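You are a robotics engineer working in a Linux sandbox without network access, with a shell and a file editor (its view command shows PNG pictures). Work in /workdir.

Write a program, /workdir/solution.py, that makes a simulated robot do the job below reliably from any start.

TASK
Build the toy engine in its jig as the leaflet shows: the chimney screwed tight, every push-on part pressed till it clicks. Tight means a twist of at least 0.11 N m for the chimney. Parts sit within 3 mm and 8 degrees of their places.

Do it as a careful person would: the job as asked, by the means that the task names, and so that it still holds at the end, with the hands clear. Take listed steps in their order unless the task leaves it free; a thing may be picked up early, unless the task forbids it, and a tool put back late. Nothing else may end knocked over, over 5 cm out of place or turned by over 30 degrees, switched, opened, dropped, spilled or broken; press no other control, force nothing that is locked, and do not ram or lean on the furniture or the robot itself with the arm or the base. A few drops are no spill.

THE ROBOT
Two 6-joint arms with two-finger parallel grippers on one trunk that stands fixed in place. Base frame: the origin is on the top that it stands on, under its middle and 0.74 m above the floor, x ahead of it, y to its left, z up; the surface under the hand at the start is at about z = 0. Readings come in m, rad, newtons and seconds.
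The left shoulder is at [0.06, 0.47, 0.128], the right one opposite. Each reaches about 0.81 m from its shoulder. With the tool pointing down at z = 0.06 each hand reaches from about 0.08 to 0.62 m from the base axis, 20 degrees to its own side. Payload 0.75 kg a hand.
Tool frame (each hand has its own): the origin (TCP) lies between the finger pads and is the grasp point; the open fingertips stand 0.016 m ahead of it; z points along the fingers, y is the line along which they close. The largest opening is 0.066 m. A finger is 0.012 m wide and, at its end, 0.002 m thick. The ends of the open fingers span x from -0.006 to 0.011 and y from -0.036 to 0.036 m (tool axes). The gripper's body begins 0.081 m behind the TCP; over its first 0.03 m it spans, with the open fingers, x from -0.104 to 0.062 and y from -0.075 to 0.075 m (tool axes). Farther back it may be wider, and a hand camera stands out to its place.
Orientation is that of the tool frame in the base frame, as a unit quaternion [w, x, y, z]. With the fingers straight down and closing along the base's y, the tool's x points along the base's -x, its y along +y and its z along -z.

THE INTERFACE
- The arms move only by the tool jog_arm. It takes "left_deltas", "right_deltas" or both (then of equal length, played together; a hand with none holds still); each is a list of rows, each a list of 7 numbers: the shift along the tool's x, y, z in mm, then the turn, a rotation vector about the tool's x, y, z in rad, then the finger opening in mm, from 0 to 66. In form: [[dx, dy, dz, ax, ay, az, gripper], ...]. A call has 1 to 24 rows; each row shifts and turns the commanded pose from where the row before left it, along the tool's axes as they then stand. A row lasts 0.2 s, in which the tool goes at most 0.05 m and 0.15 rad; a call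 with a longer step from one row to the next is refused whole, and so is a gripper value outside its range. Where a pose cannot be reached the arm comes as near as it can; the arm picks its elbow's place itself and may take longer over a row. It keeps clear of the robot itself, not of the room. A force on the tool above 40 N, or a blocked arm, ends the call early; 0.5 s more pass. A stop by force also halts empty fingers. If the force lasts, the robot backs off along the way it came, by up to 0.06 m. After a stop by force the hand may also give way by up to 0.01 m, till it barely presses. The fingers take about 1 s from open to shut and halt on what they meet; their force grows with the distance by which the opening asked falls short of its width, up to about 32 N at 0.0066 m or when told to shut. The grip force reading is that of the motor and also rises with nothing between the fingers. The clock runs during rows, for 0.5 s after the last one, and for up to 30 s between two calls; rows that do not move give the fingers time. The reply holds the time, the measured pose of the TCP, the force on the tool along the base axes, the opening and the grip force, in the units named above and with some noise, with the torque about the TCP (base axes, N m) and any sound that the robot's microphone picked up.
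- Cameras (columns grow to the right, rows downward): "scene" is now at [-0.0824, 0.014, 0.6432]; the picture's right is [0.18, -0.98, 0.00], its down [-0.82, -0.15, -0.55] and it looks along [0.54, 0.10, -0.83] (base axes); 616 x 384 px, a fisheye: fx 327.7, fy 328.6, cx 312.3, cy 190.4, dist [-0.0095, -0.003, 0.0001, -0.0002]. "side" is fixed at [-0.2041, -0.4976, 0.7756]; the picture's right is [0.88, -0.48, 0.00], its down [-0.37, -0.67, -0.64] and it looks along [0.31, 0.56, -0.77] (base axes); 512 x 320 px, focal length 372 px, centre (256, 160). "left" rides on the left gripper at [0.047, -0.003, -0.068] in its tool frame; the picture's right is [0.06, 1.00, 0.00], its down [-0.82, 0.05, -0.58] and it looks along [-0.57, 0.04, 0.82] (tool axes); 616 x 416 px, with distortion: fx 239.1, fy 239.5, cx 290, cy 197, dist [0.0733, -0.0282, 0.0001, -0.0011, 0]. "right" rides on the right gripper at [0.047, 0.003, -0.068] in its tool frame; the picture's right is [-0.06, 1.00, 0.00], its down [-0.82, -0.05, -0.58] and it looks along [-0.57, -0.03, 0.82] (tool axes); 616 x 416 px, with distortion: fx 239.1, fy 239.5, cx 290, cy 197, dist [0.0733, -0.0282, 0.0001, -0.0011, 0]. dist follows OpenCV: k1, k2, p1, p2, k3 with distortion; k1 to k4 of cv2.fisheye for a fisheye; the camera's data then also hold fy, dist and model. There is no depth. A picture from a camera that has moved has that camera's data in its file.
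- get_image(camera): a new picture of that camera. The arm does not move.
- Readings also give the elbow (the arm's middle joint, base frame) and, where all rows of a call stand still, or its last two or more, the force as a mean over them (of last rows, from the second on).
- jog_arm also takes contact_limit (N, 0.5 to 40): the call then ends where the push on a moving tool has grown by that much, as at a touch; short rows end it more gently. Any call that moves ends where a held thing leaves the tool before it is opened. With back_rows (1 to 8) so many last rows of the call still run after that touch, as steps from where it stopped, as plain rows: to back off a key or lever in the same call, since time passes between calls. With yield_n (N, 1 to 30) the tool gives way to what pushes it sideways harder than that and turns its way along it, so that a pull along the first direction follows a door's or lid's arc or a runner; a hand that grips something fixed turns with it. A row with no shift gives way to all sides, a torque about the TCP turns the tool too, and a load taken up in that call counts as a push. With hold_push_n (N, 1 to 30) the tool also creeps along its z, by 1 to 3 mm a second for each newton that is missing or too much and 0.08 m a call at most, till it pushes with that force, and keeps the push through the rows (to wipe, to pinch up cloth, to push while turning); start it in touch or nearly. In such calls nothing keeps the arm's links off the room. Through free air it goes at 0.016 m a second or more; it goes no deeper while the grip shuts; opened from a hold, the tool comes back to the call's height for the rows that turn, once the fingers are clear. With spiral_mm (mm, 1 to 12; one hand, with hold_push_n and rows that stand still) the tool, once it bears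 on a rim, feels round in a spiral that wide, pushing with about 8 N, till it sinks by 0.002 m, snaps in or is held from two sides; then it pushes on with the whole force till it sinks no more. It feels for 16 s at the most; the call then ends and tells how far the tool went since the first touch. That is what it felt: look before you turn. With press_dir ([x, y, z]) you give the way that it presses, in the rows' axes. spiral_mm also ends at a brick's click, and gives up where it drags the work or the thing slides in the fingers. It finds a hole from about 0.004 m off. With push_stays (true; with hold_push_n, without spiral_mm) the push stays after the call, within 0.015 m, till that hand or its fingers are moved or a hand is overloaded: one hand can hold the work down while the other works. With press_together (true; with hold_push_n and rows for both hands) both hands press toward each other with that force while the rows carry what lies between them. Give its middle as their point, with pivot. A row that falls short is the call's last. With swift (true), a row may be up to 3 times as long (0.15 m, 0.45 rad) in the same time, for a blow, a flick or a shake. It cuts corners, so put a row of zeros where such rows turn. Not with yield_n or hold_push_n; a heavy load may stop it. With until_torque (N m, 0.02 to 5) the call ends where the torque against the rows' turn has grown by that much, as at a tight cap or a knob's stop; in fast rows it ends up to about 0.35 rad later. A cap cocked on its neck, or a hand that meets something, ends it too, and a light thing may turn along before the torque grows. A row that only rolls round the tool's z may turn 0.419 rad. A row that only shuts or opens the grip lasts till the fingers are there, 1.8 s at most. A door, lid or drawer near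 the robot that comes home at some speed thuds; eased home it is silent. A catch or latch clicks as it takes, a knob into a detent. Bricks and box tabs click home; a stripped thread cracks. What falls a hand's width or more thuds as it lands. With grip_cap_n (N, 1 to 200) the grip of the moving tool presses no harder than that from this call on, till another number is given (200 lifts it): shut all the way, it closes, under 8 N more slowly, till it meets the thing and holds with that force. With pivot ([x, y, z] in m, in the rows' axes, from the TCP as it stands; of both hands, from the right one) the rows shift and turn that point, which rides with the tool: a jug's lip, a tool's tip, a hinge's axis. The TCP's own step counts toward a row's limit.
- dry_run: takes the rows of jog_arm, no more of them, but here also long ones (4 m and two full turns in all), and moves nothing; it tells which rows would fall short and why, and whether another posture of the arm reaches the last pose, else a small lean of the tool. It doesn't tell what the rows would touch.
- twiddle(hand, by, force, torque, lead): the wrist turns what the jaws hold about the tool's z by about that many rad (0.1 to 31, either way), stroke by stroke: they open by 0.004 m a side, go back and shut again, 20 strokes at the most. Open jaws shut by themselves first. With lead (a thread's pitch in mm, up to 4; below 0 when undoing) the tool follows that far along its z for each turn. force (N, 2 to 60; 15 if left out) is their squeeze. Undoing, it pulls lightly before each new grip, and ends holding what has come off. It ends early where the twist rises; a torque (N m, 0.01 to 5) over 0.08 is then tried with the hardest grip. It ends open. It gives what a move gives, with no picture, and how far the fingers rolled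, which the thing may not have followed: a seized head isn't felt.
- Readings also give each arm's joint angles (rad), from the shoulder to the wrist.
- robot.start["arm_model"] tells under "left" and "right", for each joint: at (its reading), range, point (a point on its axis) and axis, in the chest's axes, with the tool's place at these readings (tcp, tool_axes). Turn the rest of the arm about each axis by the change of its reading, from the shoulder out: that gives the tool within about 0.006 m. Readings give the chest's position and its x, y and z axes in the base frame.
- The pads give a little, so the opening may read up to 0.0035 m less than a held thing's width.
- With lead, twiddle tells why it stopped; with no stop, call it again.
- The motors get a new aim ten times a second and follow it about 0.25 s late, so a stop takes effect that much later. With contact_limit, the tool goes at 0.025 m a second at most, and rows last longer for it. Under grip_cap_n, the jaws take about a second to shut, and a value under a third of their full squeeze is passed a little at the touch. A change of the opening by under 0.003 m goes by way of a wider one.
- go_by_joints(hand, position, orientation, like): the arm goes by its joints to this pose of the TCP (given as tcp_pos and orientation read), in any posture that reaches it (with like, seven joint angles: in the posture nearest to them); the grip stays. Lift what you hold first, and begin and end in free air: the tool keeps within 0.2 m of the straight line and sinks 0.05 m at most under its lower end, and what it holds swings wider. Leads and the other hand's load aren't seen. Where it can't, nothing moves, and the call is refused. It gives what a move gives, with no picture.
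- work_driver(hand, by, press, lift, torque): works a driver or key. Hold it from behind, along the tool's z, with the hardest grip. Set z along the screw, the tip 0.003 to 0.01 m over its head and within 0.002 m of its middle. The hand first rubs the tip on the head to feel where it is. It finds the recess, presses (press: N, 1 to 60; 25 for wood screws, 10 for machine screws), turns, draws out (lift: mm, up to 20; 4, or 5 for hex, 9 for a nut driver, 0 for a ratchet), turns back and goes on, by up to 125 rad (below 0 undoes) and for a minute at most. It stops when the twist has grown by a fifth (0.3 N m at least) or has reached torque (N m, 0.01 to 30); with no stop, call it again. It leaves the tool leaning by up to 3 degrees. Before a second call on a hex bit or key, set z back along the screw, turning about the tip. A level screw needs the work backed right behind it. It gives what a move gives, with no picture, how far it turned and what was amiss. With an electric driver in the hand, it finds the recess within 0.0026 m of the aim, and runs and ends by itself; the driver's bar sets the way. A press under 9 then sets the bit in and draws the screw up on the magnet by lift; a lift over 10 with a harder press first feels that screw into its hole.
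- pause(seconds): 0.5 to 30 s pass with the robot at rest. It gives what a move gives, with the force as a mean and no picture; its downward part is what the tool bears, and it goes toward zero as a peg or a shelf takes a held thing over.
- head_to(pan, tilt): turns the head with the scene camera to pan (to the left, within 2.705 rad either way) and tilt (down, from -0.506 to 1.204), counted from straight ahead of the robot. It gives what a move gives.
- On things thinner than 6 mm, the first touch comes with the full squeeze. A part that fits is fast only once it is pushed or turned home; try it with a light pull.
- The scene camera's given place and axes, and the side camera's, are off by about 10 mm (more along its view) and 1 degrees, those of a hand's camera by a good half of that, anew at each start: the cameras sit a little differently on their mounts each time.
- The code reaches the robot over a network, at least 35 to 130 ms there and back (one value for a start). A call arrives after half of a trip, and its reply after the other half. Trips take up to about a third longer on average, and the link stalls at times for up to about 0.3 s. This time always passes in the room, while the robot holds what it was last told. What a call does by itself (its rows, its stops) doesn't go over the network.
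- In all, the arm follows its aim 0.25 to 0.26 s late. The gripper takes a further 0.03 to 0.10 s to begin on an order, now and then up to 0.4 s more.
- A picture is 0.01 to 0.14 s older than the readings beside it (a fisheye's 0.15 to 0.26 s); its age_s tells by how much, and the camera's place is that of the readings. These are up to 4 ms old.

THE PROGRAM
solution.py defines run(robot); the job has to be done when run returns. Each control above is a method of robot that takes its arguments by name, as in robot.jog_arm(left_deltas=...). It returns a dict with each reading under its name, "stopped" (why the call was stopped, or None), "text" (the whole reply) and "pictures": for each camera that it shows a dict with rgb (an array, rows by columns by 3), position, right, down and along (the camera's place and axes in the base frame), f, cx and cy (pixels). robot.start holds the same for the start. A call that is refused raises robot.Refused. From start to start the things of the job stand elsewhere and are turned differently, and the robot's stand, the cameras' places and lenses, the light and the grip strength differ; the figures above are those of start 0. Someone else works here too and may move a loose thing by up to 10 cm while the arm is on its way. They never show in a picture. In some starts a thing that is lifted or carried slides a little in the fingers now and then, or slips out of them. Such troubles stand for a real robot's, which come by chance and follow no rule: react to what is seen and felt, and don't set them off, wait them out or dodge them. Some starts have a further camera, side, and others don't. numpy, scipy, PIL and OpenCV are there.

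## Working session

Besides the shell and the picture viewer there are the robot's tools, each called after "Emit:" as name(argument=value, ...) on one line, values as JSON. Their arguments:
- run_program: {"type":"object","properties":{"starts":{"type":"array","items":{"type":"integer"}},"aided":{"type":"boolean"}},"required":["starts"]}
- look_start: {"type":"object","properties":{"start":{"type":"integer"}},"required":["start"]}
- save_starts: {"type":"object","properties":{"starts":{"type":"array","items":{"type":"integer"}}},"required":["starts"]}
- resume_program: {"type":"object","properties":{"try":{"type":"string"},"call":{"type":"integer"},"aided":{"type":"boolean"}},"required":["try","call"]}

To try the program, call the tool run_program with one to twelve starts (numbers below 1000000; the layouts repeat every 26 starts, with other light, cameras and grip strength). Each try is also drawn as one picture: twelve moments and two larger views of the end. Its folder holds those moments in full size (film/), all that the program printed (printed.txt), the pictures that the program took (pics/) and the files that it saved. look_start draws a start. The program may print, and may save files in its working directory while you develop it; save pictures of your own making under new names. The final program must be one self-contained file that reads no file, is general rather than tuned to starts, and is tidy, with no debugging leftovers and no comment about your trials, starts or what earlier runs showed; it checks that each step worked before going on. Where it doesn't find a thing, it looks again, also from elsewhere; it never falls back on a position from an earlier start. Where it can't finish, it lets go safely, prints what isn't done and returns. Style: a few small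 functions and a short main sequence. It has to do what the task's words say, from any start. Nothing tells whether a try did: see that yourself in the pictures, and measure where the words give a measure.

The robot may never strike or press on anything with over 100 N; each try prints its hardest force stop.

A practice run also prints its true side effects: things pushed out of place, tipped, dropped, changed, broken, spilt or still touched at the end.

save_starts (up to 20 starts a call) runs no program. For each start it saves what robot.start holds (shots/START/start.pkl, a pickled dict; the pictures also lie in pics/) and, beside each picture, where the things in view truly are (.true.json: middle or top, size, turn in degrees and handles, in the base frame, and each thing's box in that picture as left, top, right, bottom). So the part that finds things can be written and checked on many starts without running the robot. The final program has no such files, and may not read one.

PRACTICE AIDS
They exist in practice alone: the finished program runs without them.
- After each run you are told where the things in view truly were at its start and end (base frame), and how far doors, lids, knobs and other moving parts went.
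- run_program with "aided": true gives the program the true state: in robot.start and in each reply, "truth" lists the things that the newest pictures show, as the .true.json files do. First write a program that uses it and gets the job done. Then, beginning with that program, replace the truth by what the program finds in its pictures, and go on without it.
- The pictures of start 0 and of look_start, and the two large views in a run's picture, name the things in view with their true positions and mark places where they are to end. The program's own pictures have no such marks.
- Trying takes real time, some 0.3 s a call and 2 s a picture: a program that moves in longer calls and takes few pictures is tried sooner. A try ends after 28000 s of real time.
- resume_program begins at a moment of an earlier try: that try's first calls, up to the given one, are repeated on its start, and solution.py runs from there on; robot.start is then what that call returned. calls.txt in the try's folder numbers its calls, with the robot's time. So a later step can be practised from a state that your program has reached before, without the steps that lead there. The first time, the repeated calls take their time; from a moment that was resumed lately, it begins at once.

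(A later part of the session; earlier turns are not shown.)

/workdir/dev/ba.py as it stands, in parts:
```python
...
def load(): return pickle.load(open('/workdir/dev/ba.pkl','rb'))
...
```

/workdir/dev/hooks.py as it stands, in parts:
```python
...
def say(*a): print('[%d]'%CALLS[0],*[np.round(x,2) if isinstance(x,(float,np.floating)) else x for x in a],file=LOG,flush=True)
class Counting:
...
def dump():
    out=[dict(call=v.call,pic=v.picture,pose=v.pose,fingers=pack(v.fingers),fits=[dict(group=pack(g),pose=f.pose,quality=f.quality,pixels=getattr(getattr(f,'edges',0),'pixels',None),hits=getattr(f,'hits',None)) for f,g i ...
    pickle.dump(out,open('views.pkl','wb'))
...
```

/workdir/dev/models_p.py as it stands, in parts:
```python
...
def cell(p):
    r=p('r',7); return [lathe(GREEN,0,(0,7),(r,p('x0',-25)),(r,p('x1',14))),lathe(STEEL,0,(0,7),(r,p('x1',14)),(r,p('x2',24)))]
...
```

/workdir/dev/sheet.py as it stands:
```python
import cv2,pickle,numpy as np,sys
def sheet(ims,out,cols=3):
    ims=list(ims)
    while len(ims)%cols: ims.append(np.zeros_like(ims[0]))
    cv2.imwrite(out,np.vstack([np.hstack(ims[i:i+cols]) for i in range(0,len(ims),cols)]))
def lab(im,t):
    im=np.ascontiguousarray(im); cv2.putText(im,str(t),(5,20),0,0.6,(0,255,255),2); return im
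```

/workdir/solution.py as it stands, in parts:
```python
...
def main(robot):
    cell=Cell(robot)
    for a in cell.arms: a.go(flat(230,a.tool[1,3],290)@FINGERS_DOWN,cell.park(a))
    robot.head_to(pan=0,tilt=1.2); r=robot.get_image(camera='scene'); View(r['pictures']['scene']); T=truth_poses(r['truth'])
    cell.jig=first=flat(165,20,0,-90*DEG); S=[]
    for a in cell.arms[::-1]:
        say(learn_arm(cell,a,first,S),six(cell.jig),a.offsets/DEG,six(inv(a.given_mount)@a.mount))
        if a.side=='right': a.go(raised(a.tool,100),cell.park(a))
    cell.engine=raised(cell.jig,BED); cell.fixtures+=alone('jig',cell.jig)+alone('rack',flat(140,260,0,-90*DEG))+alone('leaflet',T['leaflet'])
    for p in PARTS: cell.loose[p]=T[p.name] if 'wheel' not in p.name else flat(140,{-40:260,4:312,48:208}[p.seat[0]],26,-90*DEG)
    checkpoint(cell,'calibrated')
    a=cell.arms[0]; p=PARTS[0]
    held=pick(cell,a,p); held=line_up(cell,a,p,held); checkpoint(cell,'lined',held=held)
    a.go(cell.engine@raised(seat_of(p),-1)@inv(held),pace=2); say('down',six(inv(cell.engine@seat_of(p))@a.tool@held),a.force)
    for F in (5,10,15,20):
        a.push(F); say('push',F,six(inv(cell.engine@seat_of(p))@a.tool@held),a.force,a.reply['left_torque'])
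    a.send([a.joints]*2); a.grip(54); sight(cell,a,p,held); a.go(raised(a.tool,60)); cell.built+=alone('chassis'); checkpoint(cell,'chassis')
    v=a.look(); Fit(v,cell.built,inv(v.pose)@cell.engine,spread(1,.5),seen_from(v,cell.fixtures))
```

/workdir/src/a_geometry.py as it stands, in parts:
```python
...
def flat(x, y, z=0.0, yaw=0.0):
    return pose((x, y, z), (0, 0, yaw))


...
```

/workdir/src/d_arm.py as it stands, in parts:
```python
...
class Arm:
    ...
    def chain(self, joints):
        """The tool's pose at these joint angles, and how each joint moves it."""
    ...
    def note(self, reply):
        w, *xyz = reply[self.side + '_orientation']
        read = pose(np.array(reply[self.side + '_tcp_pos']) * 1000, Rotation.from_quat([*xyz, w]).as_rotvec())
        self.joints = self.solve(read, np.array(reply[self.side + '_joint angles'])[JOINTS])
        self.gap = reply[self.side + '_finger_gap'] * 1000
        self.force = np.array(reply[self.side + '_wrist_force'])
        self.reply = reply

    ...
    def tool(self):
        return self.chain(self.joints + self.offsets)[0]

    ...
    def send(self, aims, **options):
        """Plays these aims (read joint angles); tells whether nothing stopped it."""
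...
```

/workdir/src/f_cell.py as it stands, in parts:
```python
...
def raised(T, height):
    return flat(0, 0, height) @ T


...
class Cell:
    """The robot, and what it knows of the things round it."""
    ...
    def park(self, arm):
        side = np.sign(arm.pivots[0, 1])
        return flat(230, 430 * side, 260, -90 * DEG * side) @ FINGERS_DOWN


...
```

View /workdir/start0/pics/000_scene.png

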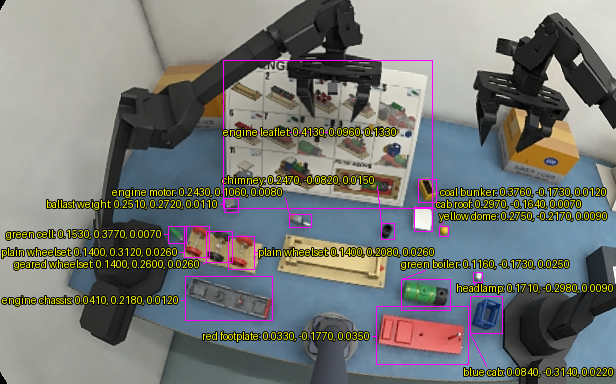

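```bash
cd /workdir; python dev/show.py 012 6,8,12,14,16,20,23,29,37 0.8 0,616,0,416 3
```

```text
(no output)
```

View /workdir/pics/t.png

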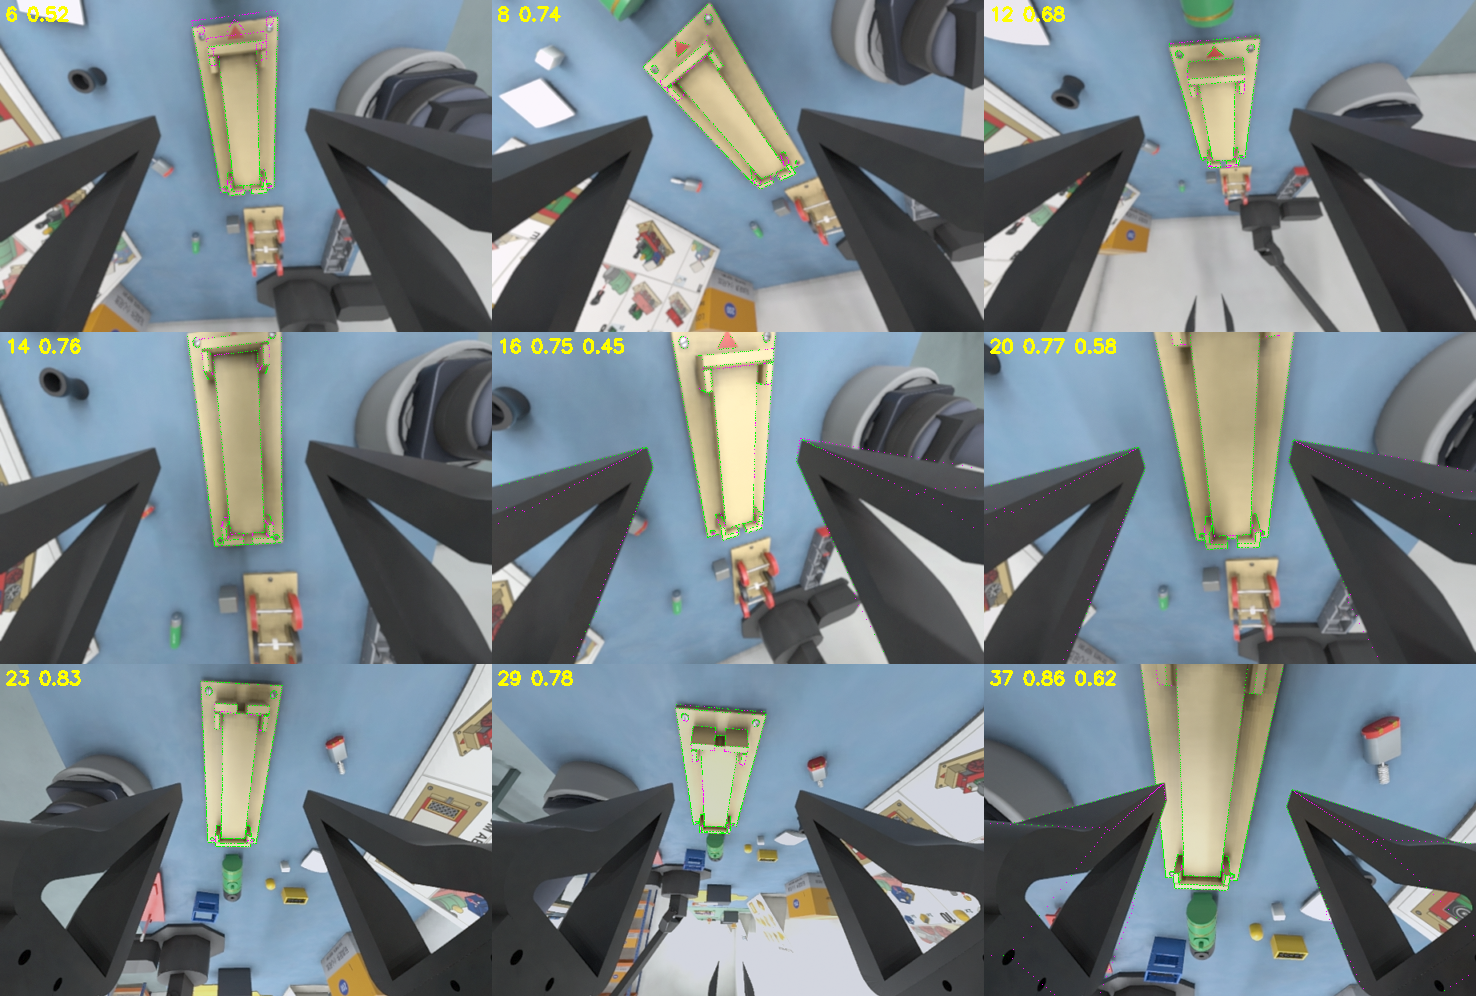

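```bash
cd /workdir; python dev/show.py 012 20,37 1.6 0,616,100,416 1
```

```text
(no output)
```

View /workdir/pics/t.png

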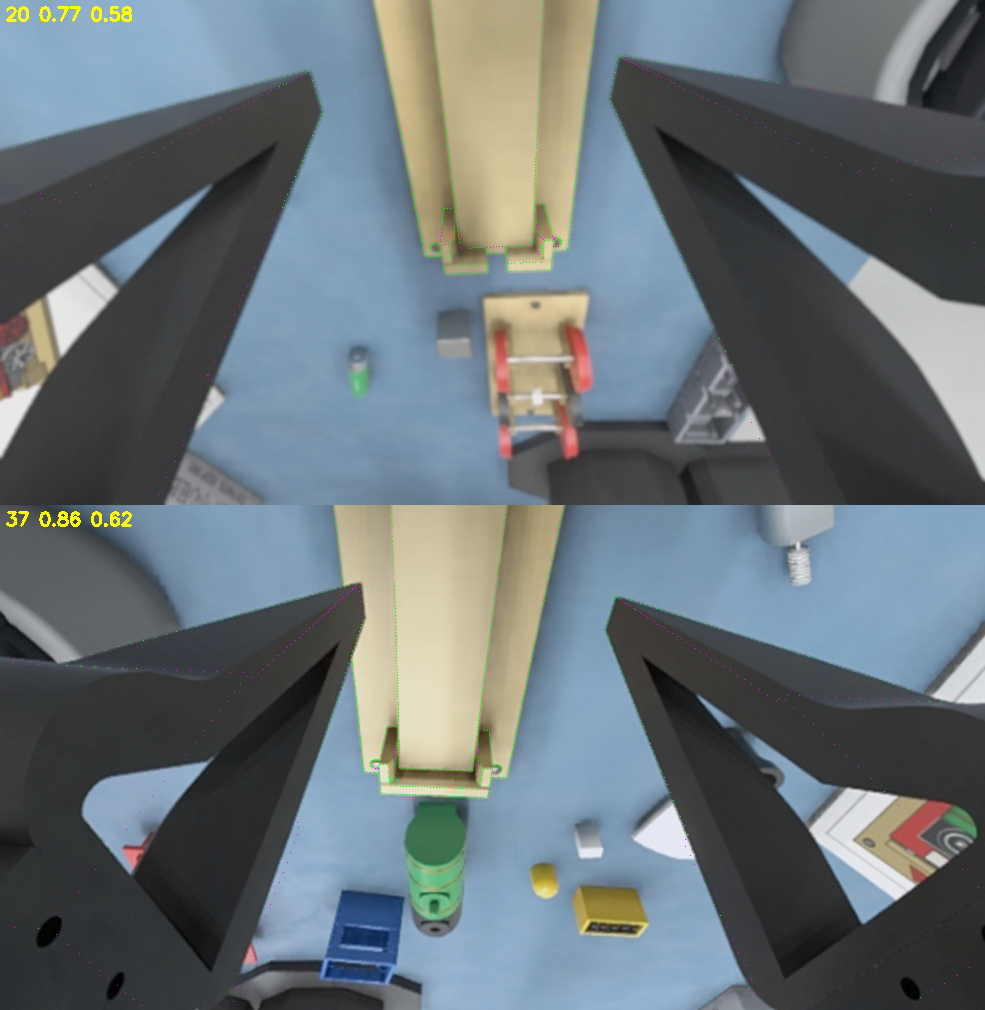

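```bash
cd /workdir; sed -i "s/T=truth_poses(r\['truth'\])/T={**truth_poses(robot.start['truth']),**truth_poses(r['truth'])}/" solution.py; grep -n truth_poses solution.py; cat dev/maps.py | head -30
```

```text
9:    robot.head_to(pan=0,tilt=1.2); r=robot.get_image(camera='scene'); View(r['pictures']['scene']); T={**truth_poses(robot.start['truth']),**truth_poses(r['truth'])}
from lib import *
def truth(s):
    T={}
    for f in sorted(glob.glob('/workdir/shots/%d/pics/*.true.json'%s)):
        for t in json.load(open(f))['things']:
            T[(t['name'],round(t['centre'][1],2) if 'wheel' in t['name'] else 0)]=t
    return list(T.values())
if __name__=='__main__':
  ims=[]
  for s in range(26):
    im=np.full((190,290,3),255,np.uint8); k=.27
    f=lambda P:np.c_[145-P[:,1]*k,160-P[:,0]*k].round().astype(np.int32)
    def rect(c,yaw,xs,ys,col,fill=False):
        P=carry(flat(c[0],c[1],0,yaw),[(xs[0],ys[0],0),(xs[1],ys[0],0),(xs[1],ys[1],0),(xs[0],ys[1],0)])
        (cv2.fillPoly(im,[f(P)],col) if fill else cv2.polylines(im,[f(P)],True,col,1))
    for c in ((0,0),(60,470),(60,-470)): cv2.circle(im,tuple(f(np.array([c]))[0]),int(35*k),(0,0,0),-1)
    T=truth(s)
    for t in T:
        c=np.array(t['centre'])*1000; z=np.array(t['size'])*500; n=NAMES.get(t['name'],t['name'])
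        col=dict(chassis=GREY,footplate=RED,boiler=GREEN,cab=BLUE,bunker=YELLOW,dome=(255,140,0),roof=(200,200,220),lamp=(255,0,255),chimney=BLACK,cell=(0,220,0),motor=(0,200,200),weight=(100,80,0)).get(n,(230,200,190))
        rect(c,t['yaw']*DEG,(-z[0],z[0]),(-z[1],z[1]),col[::-1],True)
    cv2.putText(im,'%d (%d)'%(s,len(T)),(2,12),0,.45,(0,0,0)); cv2.rectangle(im,(0,0),(289,189),(0,0,0)); ims.append(im)
  sheet(ims,'/workdir/pics/maps.png',5)
```

Emit:
run_program(starts=[0], aided=true)

```text
start 0: the program ran to its end; ended at 111 s after 80 calls; force stops 3, the hardest at 44 N; side effects: none; picture: runs/013_start0/film.png
truly, at the start (base frame, m): engine chassis middle [0.041, 0.218, 0.012], turned -92.0 degrees; geared wheelset middle [0.14, 0.26, 0.026], turned -90.0 degrees; plain wheelset middle [0.14, 0.312, 0.026], turned -90.0 degrees; plain wheelset middle [0.14, 0.208, 0.026], turned -90.0 degrees; engine motor middle [0.243, 0.106, 0.008], turned -106.0 degrees; ballast weight middle [0.251, 0.272, 0.011], turned -56.0 degrees; green boiler middle [0.116, -0.173, 0.025], turned -94.0 degrees; green cell middle [0.153, 0.377, 0.007], turned -119.0 degrees; red footplate middle [0.033, -0.177, 0.035], turned -93.0 degrees; chimney middle [0.247, -0.082, 0.015], turned -101.0 degrees; yellow dome middle [0.275, -0.217, 0.009], turned -60.0 degrees; headlamp middle [0.171, -0.298, 0.009], turned -109.0 degrees; blue cab middle [0.084, -0.314, 0.022], turned -106.0 degrees; cab roof middle [0.297, -0.164, 0.007], turned -91.0 degrees; coal bunker middle [0.376, -0.173, 0.012], turned -68.0 degrees; engine leaflet middle [0.413, 0.096, 0.133], turned -89.0 degrees
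truly, at the end (base frame, m): engine chassis middle [0.164, 0.027, 0.034], turned -90.0 degrees; geared wheelset middle [0.14, 0.26, 0.026], turned -90.0 degrees; plain wheelset middle [0.14, 0.312, 0.026], turned -90.0 degrees; plain wheelset middle [0.14, 0.208, 0.026], turned -90.0 degrees; engine motor middle [0.243, 0.106, 0.008], turned -106.0 degrees; ballast weight middle [0.251, 0.272, 0.011], turned -56.0 degrees; green boiler middle [0.116, -0.173, 0.025], turned -94.0 degrees; green cell middle [0.153, 0.377, 0.007], turned -119.0 degrees; red footplate middle [0.033, -0.177, 0.035], turned -93.0 degrees; chimney middle [0.247, -0.082, 0.015], turned -101.0 degrees; yellow dome middle [0.275, -0.217, 0.009], turned -60.0 degrees; headlamp middle [0.171, -0.298, 0.009], turned -109.0 degrees; blue cab middle [0.084, -0.314, 0.022], turned -106.0 degrees; cab roof middle [0.297, -0.164, 0.007], turned -91.0 degrees; coal bunker middle [0.376, -0.173, 0.012], turned -68.0 degrees; engine leaflet middle [0.413, 0.096, 0.133], turned -89.0 degrees
```

```bash
cd /workdir; cat runs/013_start0/log.txt; python dev/show.py 013 | tail -12
```

```text
[20] True [157.14  22.18   0.26  -0.03  -0.05 -89.69] [-0.05 -0.26 -0.17  1.36  1.67 -1.75] [ 7.03 -0.66 11.47 -0.01  0.11 -0.38]
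[37] True [162.78  18.6    0.35  -0.    -0.06 -90.03] [-1.43 -0.84  0.64  3.72  0.55  1.32] [-3.08  5.34 -2.54 -0.07 -0.27  0.07]
[37] CHECKPOINT calibrated
[52] gripped 39.4 [-1.21 -1.25 -1.37 -0.14 -0.13  0.26] [-2.76 -0.21 -1.09 -0.07 -0.38 -0.08]
[54] sight chassis held 0.62 [-0.16 -0.05  0.18 -0.01  0.03  0.01] engine 0.87 [ 0.11  0.71  0.09  0.05  0.04 -0.04]
[54]  miss [ -0.11  -2.69 -11.14   0.39   0.06  -0.05]
[57] sight chassis held 0.58 [-0.03  0.    0.02  0.    0.02  0.02] engine 0.82 [ 0.22  0.1   0.31  0.03 -0.04 -0.03]
[57]  miss [-0.88 -0.94 -0.46 -0.04 -0.02 -0.06]
[61] sight chassis held 0.58 [-0.03 -0.    0.02 -0.01  0.01 -0.  ] engine 0.83 [-0.06 -0.16  0.   -0.04  0.04  0.02]
[61]  miss [-0.76 -1.18 -0.94 -0.14 -0.37 -0.1 ]
[66] sight chassis held 0.58 [-0.01 -0.01  0.01 -0.02 -0.   -0.01] engine 0.81 [-0.02  0.25 -0.06  0.04  0.03  0.09]
[66]  miss [-0.26 -1.78  1.43  0.05 -0.32 -0.04]
[70] CHECKPOINT lined
[71] down [-0.82  1.21  0.58  0.15 -0.17 -0.04] [ 0.3 -1.8  7. ]
[72] push 5 [-0.86  1.23  0.46  0.16 -0.33 -0.03] [ 0.8 -3.1 20.6] [-0.15, 0.2, 0.02]
[73]   >> jog_arm stopped in row 4 (left hand): the force on the tool passed its limit at 40 N (the readings are from after the stop); the commanded pose is now the measured one []
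[73] push 10 [-1.28  1.18  0.48  0.07 -0.25 -0.03] [-0.8  4.5 -1.4] [-0.21, -0.13, -0.04]
[74]   >> jog_arm stopped in row 4 (left hand): the force on the tool passed its limit at 40 N (the readings are from after the stop); the commanded pose is now the measured one []
[74] push 15 [-1.63  0.49 -0.9   0.08 -0.09 -0.19] [-0.9  4.2 -2. ] [-0.17, -0.08, -0.01]
[75]   >> jog_arm stopped in row 4 (left hand): the force on the tool passed its limit at 44 N (the readings are from after the stop); the commanded pose is now the measured one []
[75] push 20 [-2.    0.25 -1.77 -0.08 -0.1  -0.34] [-1.9  3.8 -1. ] [-0.18, -0.07, -0.04]
[78] sight chassis held 0.43 [ 0.99 -0.18  0.5   0.04 -0.49 -0.02] engine 0.84 [ 0.19 -0.15  0.13  0.    0.07 -0.05]
[79] CHECKPOINT chassis
33 [('jig', 0.82), ('finger', 0.5)]
35 [('jig', 0.84), ('finger', 0.52)]
37 [('jig', 0.84), ('finger', 0.61)]
39 [('chassis', 0.68)]
45 [('chassis', 0.66)]
52 [('chassis', 0.58)]
54 [('chassis', 0.62), ('jig', 0.87)]
57 [('chassis', 0.58), ('jig', 0.82)]
61 [('chassis', 0.58), ('jig', 0.83)]
66 [('chassis', 0.58), ('jig', 0.81)]
78 [('chassis', 0.43), ('jig', 0.84)]
80 [('chassis', 0.57)]
```

```bash
cd /workdir; cp solution.py dev/s013.py; cat > solution.py <<'E'
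exec(open('/workdir/dev/load.py').read()); exec(open('/workdir/dev/hooks.py').read())
def run(robot):
    robot=Counting(robot); cell=Cell(robot); L=[]; rng=np.random.default_rng(0)
    for a in cell.arms: a.go(flat(230,a.tool[1,3],290)@FINGERS_DOWN,cell.park(a))
    for a in cell.arms:
        s=np.sign(a.pivots[0,1]); a.go(flat(165,20,200,-90*DEG*s)@FINGERS_DOWN,flat(165,20,90,-90*DEG*s)@FINGERS_DOWN)
        a.send([a.joints]*2); home=a.joints.copy()
        for k in range(36):
            q=a.joints; sg=np.where(rng.random(6)<1/(1+np.exp((q-home)/.006)),1,-1)
            amp=sg*(rng.uniform(.2,1.2,6)*TRAIL+rng.uniform(0,.008,6)); exp=sg*np.maximum(abs(amp)-TRAIL,0)
            a.send([q+amp]*3+[q+exp]); L.append(dict(side=a.side,kind='pulse',q=q,amp=amp,exp=exp,q1=a.joints,f=a.force,t=a.reply[a.side+'_torque'],J=a.chain(a.joints)[1]))
        for k in range(4):
            q=a.joints; amp=(-1)**k*TRAIL*.6; a.send([q+amp]*3); L.append(dict(side=a.side,kind='hold',q=q,amp=amp,q1=a.joints,f=a.force,t=a.reply[a.side+'_torque'],J=a.chain(a.joints)[1]))
            for n in range(2):
                a.note(robot.pause(seconds=2)); L.append(dict(side=a.side,kind='wait',q=q,amp=amp,q1=a.joints,f=a.force,t=a.reply[a.side+'_torque'],J=a.chain(a.joints)[1]))
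        a.go(raised(a.tool,120),cell.park(a))
    say(a.reply['text'])
    pickle.dump(L,open('log.pkl','wb'))
E
```

```text
(no output)
```

Emit:
run_program(starts=[0,5,12], aided=true)

```text
start 0: the program ran to its end; ended at 172 s after 103 calls; force stops 0; side effects: none; picture: runs/014_start0/film.png
truly, at the start (base frame, m): engine chassis middle [0.041, 0.218, 0.012], turned -92.0 degrees; geared wheelset middle [0.14, 0.26, 0.026], turned -90.0 degrees; plain wheelset middle [0.14, 0.312, 0.026], turned -90.0 degrees; plain wheelset middle [0.14, 0.208, 0.026], turned -90.0 degrees; engine motor middle [0.243, 0.106, 0.008], turned -106.0 degrees; ballast weight middle [0.251, 0.272, 0.011], turned -56.0 degrees; green boiler middle [0.116, -0.173, 0.025], turned -94.0 degrees; green cell middle [0.153, 0.377, 0.007], turned -119.0 degrees; red footplate middle [0.033, -0.177, 0.035], turned -93.0 degrees; chimney middle [0.247, -0.082, 0.015], turned -101.0 degrees; yellow dome middle [0.275, -0.217, 0.009], turned -60.0 degrees; headlamp middle [0.171, -0.298, 0.009], turned -109.0 degrees; blue cab middle [0.084, -0.314, 0.022], turned -106.0 degrees; cab roof middle [0.297, -0.164, 0.007], turned -91.0 degrees; coal bunker middle [0.376, -0.173, 0.012], turned -68.0 degrees; engine leaflet middle [0.413, 0.096, 0.133], turned -89.0 degrees
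truly, at the end (base frame, m): engine chassis middle [0.041, 0.218, 0.012], turned -92.0 degrees; geared wheelset middle [0.14, 0.26, 0.026], turned -90.0 degrees; plain wheelset middle [0.14, 0.312, 0.026], turned -90.0 degrees; plain wheelset middle [0.14, 0.208, 0.026], turned -90.0 degrees; engine motor middle [0.243, 0.106, 0.008], turned -106.0 degrees; ballast weight middle [0.251, 0.272, 0.011], turned -56.0 degrees; green boiler middle [0.116, -0.173, 0.025], turned -94.0 degrees; green cell middle [0.153, 0.377, 0.007], turned -119.0 degrees; red footplate middle [0.033, -0.177, 0.035], turned -93.0 degrees; chimney middle [0.247, -0.082, 0.015], turned -101.0 degrees; yellow dome middle [0.275, -0.217, 0.009], turned -60.0 degrees; headlamp middle [0.171, -0.298, 0.009], turned -109.0 degrees; blue cab middle [0.084, -0.314, 0.022], turned -106.0 degrees; cab roof middle [0.297, -0.164, 0.007], turned -91.0 degrees; coal bunker middle [0.376, -0.173, 0.012], turned -68.0 degrees; engine leaflet middle [0.413, 0.096, 0.133], turned -89.0 degrees

start 5: the program ran to its end; ended at 177 s after 104 calls; force stops 0; side effects: none; picture: runs/014_start5/film.png
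truly, at the start (base frame, m): engine chassis middle [-0.003, 0.283, 0.012], turned -92.0 degrees; geared wheelset middle [0.14, 0.26, 0.026], turned -90.0 degrees; plain wheelset middle [0.14, 0.312, 0.026], turned -90.0 degrees; plain wheelset middle [0.14, 0.208, 0.026], turned -90.0 degrees; engine motor middle [0.292, 0.061, 0.008], turned -56.0 degrees; ballast weight middle [0.195, 0.203, 0.011], turned -89.0 degrees; green boiler middle [0.169, -0.166, 0.025], turned -87.0 degrees; green cell middle [0.274, 0.255, 0.007], turned -100.0 degrees; red footplate middle [-0.001, -0.239, 0.035], turned -95.0 degrees; chimney middle [0.323, -0.055, 0.015], turned -75.0 degrees; yellow dome middle [0.249, -0.199, 0.009], turned -52.0 degrees; headlamp middle [0.267, -0.143, 0.009], turned -83.0 degrees; blue cab middle [0.116, -0.259, 0.022], turned -102.0 degrees; cab roof middle [0.329, -0.128, 0.007], turned -107.0 degrees; coal bunker middle [0.304, -0.23, 0.012], turned -92.0 degrees; engine leaflet middle [0.497, 0.085, 0.133], turned -89.0 degrees
truly, at the end (base frame, m): engine chassis middle [-0.003, 0.283, 0.012], turned -92.0 degrees; geared wheelset middle [0.14, 0.26, 0.026], turned -90.0 degrees; plain wheelset middle [0.14, 0.312, 0.026], turned -90.0 degrees; plain wheelset middle [0.14, 0.208, 0.026], turned -90.0 degrees; engine motor middle [0.292, 0.061, 0.008], turned -56.0 degrees; ballast weight middle [0.195, 0.203, 0.011], turned -89.0 degrees; green boiler middle [0.169, -0.166, 0.025], turned -87.0 degrees; green cell middle [0.274, 0.255, 0.007], turned -100.0 degrees; red footplate middle [-0.001, -0.239, 0.035], turned -95.0 degrees; chimney middle [0.323, -0.055, 0.015], turned -75.0 degrees; yellow dome middle [0.249, -0.199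, 0.009], turned -52.0 degrees; headlamp middle [0.267, -0.143, 0.009], turned -83.0 degrees; blue cab middle [0.116, -0.259, 0.022], turned -102.0 degrees; cab roof middle [0.329, -0.128, 0.007], turned -107.0 degrees; coal bunker middle [0.304, -0.23, 0.012], turned -92.0 degrees; label feeder middle [0.196, -0.72, 0.038], turned -90.0 degrees

start 12: the program ran to its end; ended at 177 s after 104 calls; force stops 0; side effects: none; picture: runs/014_start12/film.png
truly, at the start (base frame, m): engine chassis middle [0.038, 0.197, 0.012], turned -102.0 degrees; geared wheelset middle [0.14, 0.26, 0.026], turned -90.0 degrees; plain wheelset middle [0.14, 0.312, 0.026], turned -90.0 degrees; plain wheelset middle [0.14, 0.208, 0.026], turned -90.0 degrees; engine motor middle [0.199, 0.197, 0.008], turned -90.0 degrees; ballast weight middle [0.203, 0.308, 0.011], turned -99.0 degrees; green boiler middle [0.127, -0.183, 0.025], turned -99.0 degrees; green cell middle [0.261, 0.347, 0.007], turned -76.0 degrees; red footplate middle [0.033, -0.164, 0.035], turned -76.0 degrees; chimney middle [0.232, -0.141, 0.015], turned -62.0 degrees; yellow dome middle [0.202, -0.187, 0.009], turned -106.0 degrees; headlamp middle [0.178, -0.228, 0.009], turned -107.0 degrees; blue cab middle [0.233, -0.329, 0.022], turned -120.0 degrees; cab roof middle [0.311, -0.169, 0.007], turned -92.0 degrees; coal bunker middle [0.281, -0.231, 0.012], turned -81.0 degrees; engine leaflet middle [0.408, 0.096, 0.133], turned -96.0 degrees
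truly, at the end (base frame, m): engine chassis middle [0.038, 0.197, 0.012], turned -102.0 degrees; geared wheelset middle [0.14, 0.26, 0.026], turned -90.0 degrees; plain wheelset middle [0.14, 0.312, 0.026], turned -90.0 degrees; plain wheelset middle [0.14, 0.208, 0.026], turned -90.0 degrees; engine motor middle [0.199, 0.197, 0.008], turned -90.0 degrees; ballast weight middle [0.203, 0.308, 0.011], turned -99.0 degrees; green boiler middle [0.127, -0.183, 0.025], turned -99.0 degrees; green cell middle [0.261, 0.347, 0.007], turned -76.0 degrees; red footplate middle [0.033, -0.164, 0.035], turned -76.0 degrees; chimney middle [0.232, -0.141, 0.015], turned -62.0 degrees; yellow dome middle [0.202, -0.187, 0.009], turned -106.0 degrees; headlamp middle [0.178, -0.228, 0.009], turned -107.0 degrees; blue cab middle [0.233, -0.329, 0.022], turned -120.0 degrees; cab roof middle [0.311, -0.169, 0.007], turned -92.0 degrees; coal bunker middle [0.281, -0.231, 0.012], turned -81.0 degrees; label feeder middle [0.196, -0.72, 0.038], turned -90.0 degrees
```

```bash
cd /workdir; cat runs/014_start0/log.txt | cut -c1-200; cat dev/plot.py; cat > dev/id1.py <<'E'
exec(open('/workdir/dev/load.py').read())
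cols=[(255,0,0),(0,150,0),(0,0,255),(200,150,0),(200,0,200),(0,160,200)]
def scatter(sets,xr,yr,title,w=330,h=260):
    im=np.full((h,w,3),255,np.uint8); f=lambda x,y:(int((x-xr[0])/(xr[1]-xr[0])*w),int(h-(y-yr[0])/(yr[1]-yr[0])*h))
    for x in range(int(xr[0]),int(xr[1])+1):
        if x%5==0: cv2.line(im,f(x,yr[0]),f(x,yr[1]),(150,150,150) if x==0 else (225,225,225))
    for y in range(int(yr[0]),int(yr[1])+1):
        if y%5==0: cv2.line(im,f(xr[0],y),f(xr[1],y),(150,150,150) if y==0 else (225,225,225))
    for c,(xs,ys) in zip(cols,sets):
        for x,y in zip(xs,ys): cv2.circle(im,f(x,y),2,c,-1)
    cv2.putText(im,title,(3,14),0,.5,(0,0,0)); return im
if __name__=='__main__':
  LL=[[e for e in pickle.load(open('runs/014_start%d/log.pkl'%s,'rb')) if e['side']==side] for s in (0,5,12) for side in('left','right')]
  ims=[]
  for j in range(6):
    r=TRAIL[j]*1200+8
    ims.append(scatter([([e['amp'][j]*1e3 for e in L if e['kind']=='pulse'],[(e['q1']-e['q'])[j]*1e3 for e in L if e['kind']=='pulse']) for L in LL],(-r,r),(-12,12),'j%d'%(j+1),480,360))
  sheet(ims,'pics/t.png',3)
  for L in LL[:3]:
    for e in L[36:42]: print(e['kind'],e['amp']*1e3,(e['q1']-e['q'])*1e3,e['f'],(e['J']*np.r_[[1e-3]*3,1,1,1][:,None]).T@np.r_[e['f'],e['t']])
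E
python dev/id1.py
```

```text
[103] clock: 172.1
left_tcp_pos: [0.2247, 0.4309, 0.2606]
left_orientation: [0.007, 0.708, 0.706, -0.009]
left_wrist_force: [1.2, -0.2, 0.1]
left_mean force: [0.09, -0.03, -0.06]
left_torque: [0.01, -0.01, -0.02]
left_finger_gap: 0.066
left_gripper_force: 0.0
left_joint angles: [0.204, -0.621, 0.0, 2.012, 0.023, 1.749, -1.365]
left_elbow: [-0.0626, 0.498, 0.4082]
right_tcp_pos: [0.1734, 0.0371, 0.1731]
right_orientation: [-0.004, 0.709, -0.705, 0.002]
right_wrist_force: [-1.3, -3.5, -1.5]
right_mean force: [-0.98, -3.87, -2.41]
right_torque: [0.09, 0.01, 0.0]
right_finger_gap: 0.0657
right_gripper_force: 0.1
right_joint angles: [1.354, 0.609, 0.0, 0.852, -0.007, 1.676, -0.223]
right_elbow: [0.1089, -0.255, 0.3383]
chest position: [0.0001, -0.0, 0.128]
chest axes: [[1.0, 0.0, 0.0], [0.0, 1.0, 0.0], [0.0, 0.0, 1.0]]
head pan, tilt: [0.178, 0.984]
import cv2,numpy as np
def panel(series,w=640,h=150,title='',ylim=None,xlim=None):
    """series: list of (x,y,colour,mode) mode '-' or '.'"""
    im=np.full((h,w,3),255,np.uint8)
    xs=np.concatenate([np.asarray(s[0],float) for s in series]);ys=np.concatenate([np.asarray(s[1],float) for s in series])
    x0,x1=xlim or (xs.min(),xs.max());y0,y1=ylim or (ys.min(),ys.max())
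    if y1==y0:y1+=1
    f=lambda x,y:(int(35+(x-x0)/(x1-x0+1e-9)*(w-45)),int(h-12-(y-y0)/(y1-y0)*(h-24)))
    def ticks(a,b,n):
        st=10**np.floor(np.log10((b-a)/n)); st*=next(k for k in(1,2,5,10) if (b-a)/(st*k)<=n*1.3); return np.arange(np.ceil(a/st)*st,b+1e-9,st)
    for t in ticks(y0,y1,5):
        cv2.line(im,f(x0,t),f(x1,t),(215,215,215) if abs(t)>1e-9 else (150,150,150));cv2.putText(im,'%g'%round(t,4),(0,f(x0,t)[1]+3),0,.35,(0,0,0))
    for t in ticks(x0,x1,8):
        cv2.line(im,f(t,y0),f(t,y1),(230,230,230));cv2.putText(im,'%g'%round(t,4),(f(t,y0)[0]-6,h-2),0,.33,(0,0,0))
    for x,y,c,m in series:
        P=[f(a,b) for a,b in zip(x,y)]
        if m=='-': cv2.polylines(im,[np.array(P)],False,c,1,cv2.LINE_AA)
        else:
            for p in P: cv2.circle(im,p,2,c,-1)
    cv2.putText(im,title,(40,11),0,.42,(0,0,160));return im
hold [2.1 9.  6.  3.  3.6 3. ] [ 0.61  0.39 -0.75  2.06 11.05  1.6 ] [-1.1  5.1 -0.5] [-0.    0.24  1.44 -0.03  0.94 -0.03]
wait [2.1 9.  6.  3.  3.6 3. ] [ 1.9   0.55 -1.04 -0.61 10.46  1.92] [-0.9  2.9 -0.4] [ 0.11  0.21  0.88  0.06  0.56 -0.01]
wait [2.1 9.  6.  3.  3.6 3. ] [ 1.94  0.8  -1.8  -0.61 10.96  1.96] [-1.   2.5  0.3] [ 0.2  -0.16  0.55  0.08  0.46 -0.01]
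hold [-2.1 -9.  -6.  -3.  -3.6 -3. ] [-0.02 -0.54 -7.06 -3.54  2.47 -5.21] [-0.2  0.4 -3.6] [ 0.03  1.45  0.9   0.09 -0.18  0.02]
wait [-2.1 -9.  -6.  -3.  -3.6 -3. ] [ -0.13  -0.01 -10.78  -4.61   3.96  -5.2 ] [-0.9 -1.1 -3.3] [ 0.51  1.34  0.53  0.31 -0.38 -0.01]
wait [-2.1 -9.  -6.  -3.  -3.6 -3. ] [  0.2   -1.14 -12.14  -5.62   4.78  -4.75] [ 0.5 -1.6 -1.7] [-0.04  0.66 -0.06  0.05 -0.45 -0.03]
hold [2.1 9.  6.  3.  3.6 3. ] [ 0.35  5.61 -8.62 -0.78 12.98  0.27] [ -2.6 -12.5  -4.5] [-0.09  1.72  3.48 -0.12  2.3   0.  ]
wait [2.1 9.  6.  3.  3.6 3. ] [  0.47   7.09 -11.84  -0.78  14.72   0.39] [ -2.6 -10.2  -3. ] [ 0.18  1.05  2.64  0.    1.89 -0.01]
wait [2.1 9.  6.  3.  3.6 3. ] [  0.09   6.92 -11.89   0.91  13.87   0.1 ] [-1.7 -9.5 -2.5] [-0.19  0.84  2.35 -0.14  1.74 -0.02]
hold [-2.1 -9.  -6.  -3.  -3.6 -3. ] [  0.81   0.32 -32.01  -2.45  16.66   0.54] [-2.2 -8.9 -3.1] [ 0.13  1.06  2.34  0.12  1.63 -0.02]
wait [-2.1 -9.  -6.  -3.  -3.6 -3. ] [  0.47   1.2  -34.87  -2.45  18.64   0.19] [-1.6 -7.4 -3.4] [-0.06  1.29  2.17  0.07  1.34  0.04]
wait [-2.1 -9.  -6.  -3.  -3.6 -3. ] [ -0.01   2.27 -38.07  -0.75  19.69  -0.16] [-1.  -5.9 -1.4] [-0.14  0.33  1.3  -0.01  1.03 -0.02]
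hold [2.1 9.  6.  3.  3.6 3. ] [ 1.99  1.98 -2.76 -1.25  6.28  2.22] [-1.4  4.7 -0.7] [ 0.19  0.22  1.31  0.07  0.83 -0.03]
wait [2.1 9.  6.  3.  3.6 3. ] [ 2.04  2.39 -3.08 -1.25  6.2   2.27] [-0.4  3.7 -0.3] [-0.18  0.04  0.9  -0.1   0.61 -0.02]
wait [2.1 9.  6.  3.  3.6 3. ] [ 2.24  2.38 -2.73 -1.24  5.85  2.47] [-0.6  3.7 -0.7] [-0.07  0.21  1.01 -0.03  0.59 -0.04]
hold [-2.1 -9.  -6.  -3.  -3.6 -3. ] [ -0.01   0.25 -10.69  -0.86   1.54   0.16] [-0.7  2.5 -3.1] [0.04 1.29 1.38 0.04 0.33 0.02]
wait [-2.1 -9.  -6.  -3.  -3.6 -3. ] [ -0.59  -1.37 -10.82  -0.23   0.54  -0.52] [-0.5  1.6 -2.8] [0.   1.18 1.09 0.1  0.18 0.06]
wait [-2.1 -9.  -6.  -3.  -3.6 -3. ] [ -0.45  -0.7  -13.94  -0.23   2.98  -0.38] [ 0.   0.8 -2.2] [-0.07  0.88  0.68  0.01 -0.01 -0.01]
```

View /workdir/pics/t.png

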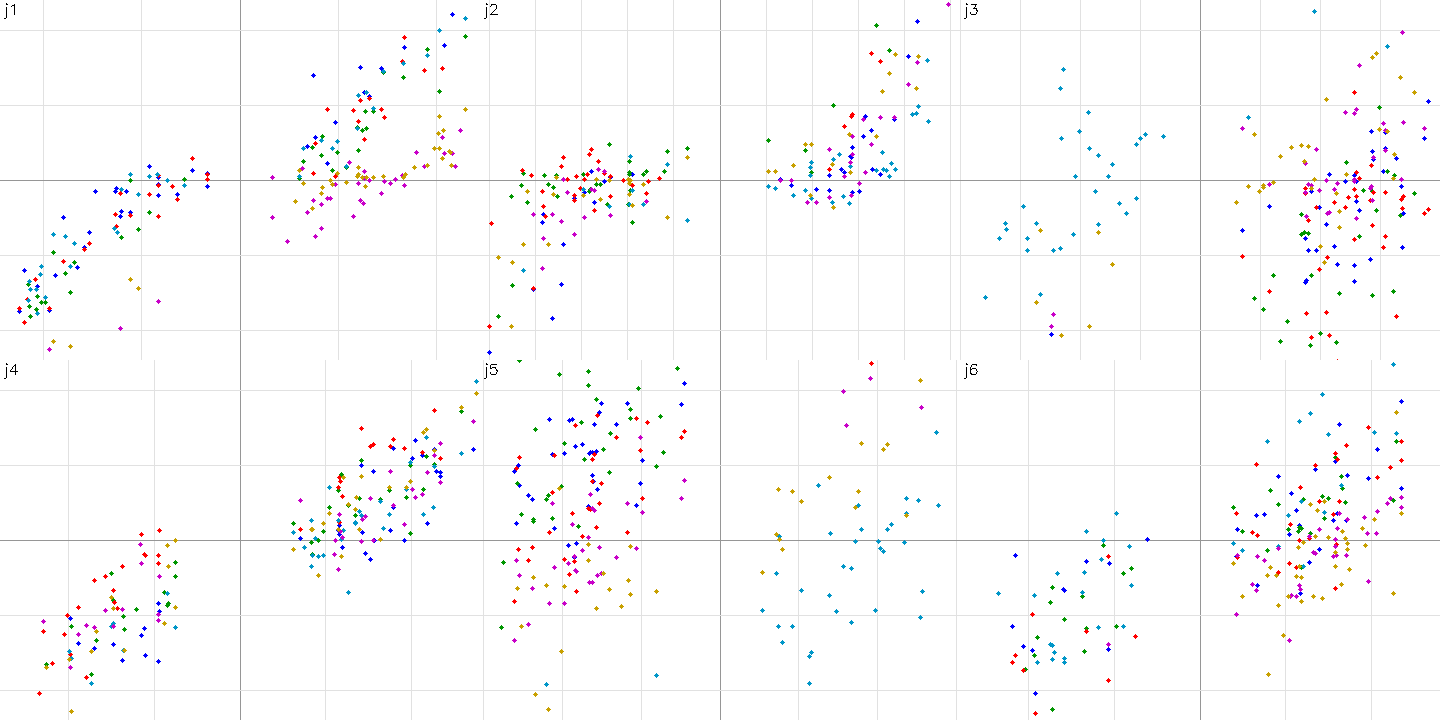

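```bash
cd /workdir; cat dev/stiff.py dev/fr1.py; cat > dev/id2.py <<'E'
exec(open('/workdir/dev/load.py').read())
L=pickle.load(open('runs/014_start0/log.pkl','rb'))
np.set_printoptions(precision=1,linewidth=220)
for side in('left','right'):
  M=[e for e in L if e['side']==side]; q0=M[0]['q']
  for e in M[:36:2]:
    tau=(e['J']*np.r_[[1e-3]*3,1,1,1][:,None]).T@np.r_[e['f'],e['t']]
    print('amp',e['amp'][[1,2,4]]*1e3,'dq',(e['q1']-e['q'])[[1,2,4]]*1e3,'aim-q',(e['q']+e['exp']-e['q1'])[[1,2,4]]*1e3,'tau',tau[[1,2,4]].round(2),'q',(e['q1']-q0)[[1,2,4]]*1e3)
  print()
E
python dev/id2.py
```

```text
exec(open('/workdir/dev/load.py').read())
d=pickle.load(open('/workdir/shots/3/start.pkl','rb')); L=pickle.load(open('/workdir/runs/008_start3/fr.pkl','rb'))
for h in('left','right'):
    a=Arm(Fake(d),h);E=[];W=[]
    for e in L:
        if e['h']!=h: continue
        a.note(e['r']); C=pose(e['p']*1000);C[:3,:3]=e['R']; J=a.chain(a.joints)[1]/np.r_[1000,1000,1000,1,1,1][:,None]
        E.append(a.solve(C,a.joints)-a.joints); W.append(np.r_[a.force,e['r'][h+'_torque']])
    E=np.array(E);W=np.array(W);E-=E.mean(0);W-=W.mean(0)
    M=np.linalg.lstsq(E,W,rcond=None)[0].T
    print(h,'\n',M.round(1),'\nres',(W-E@M.T).std(0))
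    print('6D inverse\n',inv(J.T).round(2)); print('3D pinv\n',np.linalg.pinv(J[:3].T).round(2))
from lib import *
L=pickle.load(open('/workdir/runs/008_start3/fr.pkl','rb'))
for h in ('left','right'):
    print(h)
    for e in L:
        if e['h']!=h: continue
        T=tcp_pose(e['r'],h)
        dp=T[:3,3]-e['p']*1000; dr=np.degrees(Rotation.from_matrix(T[:3,:3]@e['R'].T).as_rotvec())
        print(e['tag'],e['d'].round(1),'err',dp.round(1),dr.round(2),np.array(e['r'][h+'_wrist_force']))
amp [ 14.2  13.3 -13. ] dq [ 1.5 -2.   4.6] aim-q [ -1.5   5.3 -11.6] tau [0.9 1.3 0.5] q [ 1.5 -2.   4.6]
amp [-14.7 -12.2  -9.6] dq [ -0.9 -13.4  -0.4] aim-q [ 0.9 11.2 -3.2] tau [-0.2 -0.8 -0.6] q [  0.9 -16.9  12.2]
amp [-15.8  15.3  -5.3] dq [-1.2  0.6  2.3] aim-q [ 0.4  4.7 -2.3] tau [ 0.4  0.1 -0.2] q [  0.2 -18.1  18.4]
amp [14.1 19.  -8.3] dq [1.5 5.2 2.2] aim-q [-1.5  3.8 -4.5] tau [ 0.2 -0.9 -0.9] q [ -9.8 -12.9  29.1]
amp [-9.5  9.7 -5.9] dq [ 0.4 -4.7  9.1] aim-q [-0.4  4.7 -9.1] tau [0.6 1.4 0.6] q [-10.2 -18.4  39.3]
amp [17.4 15.5 -2.4] dq [0.4 2.1 9. ] aim-q [ 2.   3.4 -9. ] tau [0.9 1.4 0.6] q [-16.8 -16.   49.1]
amp [ 6.6 16.4 -8.2] dq [0.1 1.5 5.7] aim-q [-0.1  4.9 -8. ] tau [0.8 1.4 0.6] q [-17.5 -14.6  60.2]
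amp [-18.2  14.3  -9.2] dq [-9.2  3.2 -1.2] aim-q [ 6.1  1.1 -2.1] tau [0.6 0.9 0.4] q [-14.3 -14.3  65.2]
amp [16.5  3.5 -9.9] dq [ 3.3 -3.4  5.8] aim-q [-1.8  3.4 -9.6] tau [1.1 1.5 0.5] q [-10.3 -14.9  78.7]
amp [10.4  8.9 -2.3] dq [-0.7 -6.7 10.5] aim-q [  0.7   6.7 -10.5] tau [0.6 1.5 0.7] q [-10.3 -32.   94.1]
amp [-11.9  16.9  -4.6] dq [ 0.1 -4.5 14.3] aim-q [ -0.1  11.4 -14.3] tau [0.9 1.7 0.7] q [ -1.9 -38.7 117.5]
amp [  7.8  12.9 -10.6] dq [-0.4 -5.7  5.7] aim-q [  0.4   8.6 -10.3] tau [1.  1.4 0.5] q [  8.3 -50.1 126.8]
amp [-20.2  12.8  -9.1] dq [-7.3  0.3 -0.2] aim-q [ 2.1  2.5 -2.9] tau [1.  1.  0.1] q [  1.  -54.9 134.2]
amp [-19.2  14.4  -8.1] dq [-2.8  1.4  5.8] aim-q [-1.4  3.  -7.9] tau [1.  1.2 0.3] q [ -1.3 -55.4 144.4]
amp [-16.9  14.3  -5.1] dq [-4.3  1.9  3.8] aim-q [ 2.4  2.4 -3.8] tau [ 0.4 -0.1 -0.2] q [ -1.5 -57.3 151.1]
amp [ 15.8  12.9 -10.8] dq [ 4.2 -6.8  8. ] aim-q [ -3.4   9.6 -12.8] tau [0.6 1.2 0.6] q [  2.1 -60.9 162.5]
amp [ 14.3  16.8 -11.9] dq [ 2.2 -0.4  2.7] aim-q [-2.2  7.2 -8.6] tau [0.8 0.9 0.2] q [  3.3 -66.  171.1]
amp [15.5 14.2 -9.3] dq [ 2.9 -5.3  8. ] aim-q [ -2.4   9.5 -11.4] tau [0.5 1.5 0.8] q [  4.  -78.1 185.5]

amp [16.9  9.  -4. ] dq [10.3 -3.6  4.9] aim-q [-8.4  3.6 -4.9] tau [1.5 1.7 0.6] q [10.3 -3.6  4.9]
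amp [  9.9  14.4 -11.8] dq [ 0.5 -0.8  1.4] aim-q [-0.5  5.2 -7.2] tau [1.2 2.1 1. ] q [ 11.2 -13.    9. ]
amp [ -9.5  15.  -13.8] dq [-2.8  4.8 -5.8] aim-q [ 2.8  0.2 -2. ] tau [1.  1.3 0.5] q [ 8.7 -9.1  4.9]
amp [18.4  7.3 -4.6] dq [ 8.6 -9.5 14.1] aim-q [ -5.3   9.5 -14.1] tau [1.3 2.3 1.2] q [  8.2 -18.2  24.9]
amp [-18.5  13.6  -6.9] dq [-0.3 -0.7  7.1] aim-q [-3.2  4.3 -8. ] tau [1.1 2.  1. ] q [  8.5 -20.9  33.4]
amp [-19.    4.5  -2.7] dq [ 0.3 -7.9 11.5] aim-q [ -4.3   7.9 -11.5] tau [1.5 2.1 0.9] q [  7.7 -46.3  53. ]
amp [-21.3   8.7 -10.9] dq [ 0.5 -3.5  2.9] aim-q [-6.8  3.5 -7.8] tau [1.3 1.2 0.3] q [  6.5 -48.6  56.9]
amp [-8.   9.3 -9.8] dq [ 0.6 -6.4  6.4] aim-q [ -0.6   6.4 -10.3] tau [1.2 2.2 1.1] q [  0.  -57.3  68.7]
amp [  5.2  16.7 -10.1] dq [ 2.6 -2.4  3.5] aim-q [-2.6  9.1 -7.6] tau [0.6 1.2 0.7] q [  7.6 -67.3  80.1]
amp [-14.8  13.3 -11.8] dq [ 0.4 -3.8  1.2] aim-q [-0.4  7.1 -7. ] tau [1.2 2.6 1.6] q [  6.9 -70.5  85.8]
amp [ 21.3   4.1 -10.4] dq [ 16.9 -17.5  15.6] aim-q [-10.6  17.5 -20. ] tau [1.7 2.2 0.9] q [ 22.2 -91.6 107.3]
amp [-18.    5.3  -4. ] dq [ -0.5 -16.7  15.4] aim-q [ -2.5  16.7 -15.4] tau [1.2 2.6 1.5] q [  20.9 -114.7  130.9]
amp [-21.5   6.7  -5.1] dq [ -0.4 -10.8  10.1] aim-q [ -6.1  10.8 -10.1] tau [1.1 1.1 0.5] q [  19.9 -136.5  150.4]
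amp [-20.9  11.7 -13.7] dq [-1.5 -7.6 -1.5] aim-q [-4.4  9.2 -6.2] tau [1.7 2.1 0.9] q [  19.6 -158.9  162.6]
amp [-9.9 10.  -5.7] dq [  0.5 -10.2   8.7] aim-q [-0.5 10.2 -8.7] tau [1.1 2.5 1.6] q [  22.1 -184.3  182.3]
amp [-9.7 16.2 -8.3] dq [-0.7 -7.5 10.3] aim-q [  0.7  13.6 -12.6] tau [1.2 2.8 1.8] q [  21.8 -202.6  196.3]
amp [ -5.6   7.6 -11.7] dq [  1.9 -16.    7.4] aim-q [ -1.9  16.  -13.1] tau [1.4 2.6 1.6] q [  23.4 -237.3  214.9]
amp [-12.9  10.6  -6.2] dq [ -0.3 -18.2  12.7] aim-q [  0.3  18.8 -13. ] tau [1.3 3.2 2.3] q [  25.2 -278.5  239.7]
```

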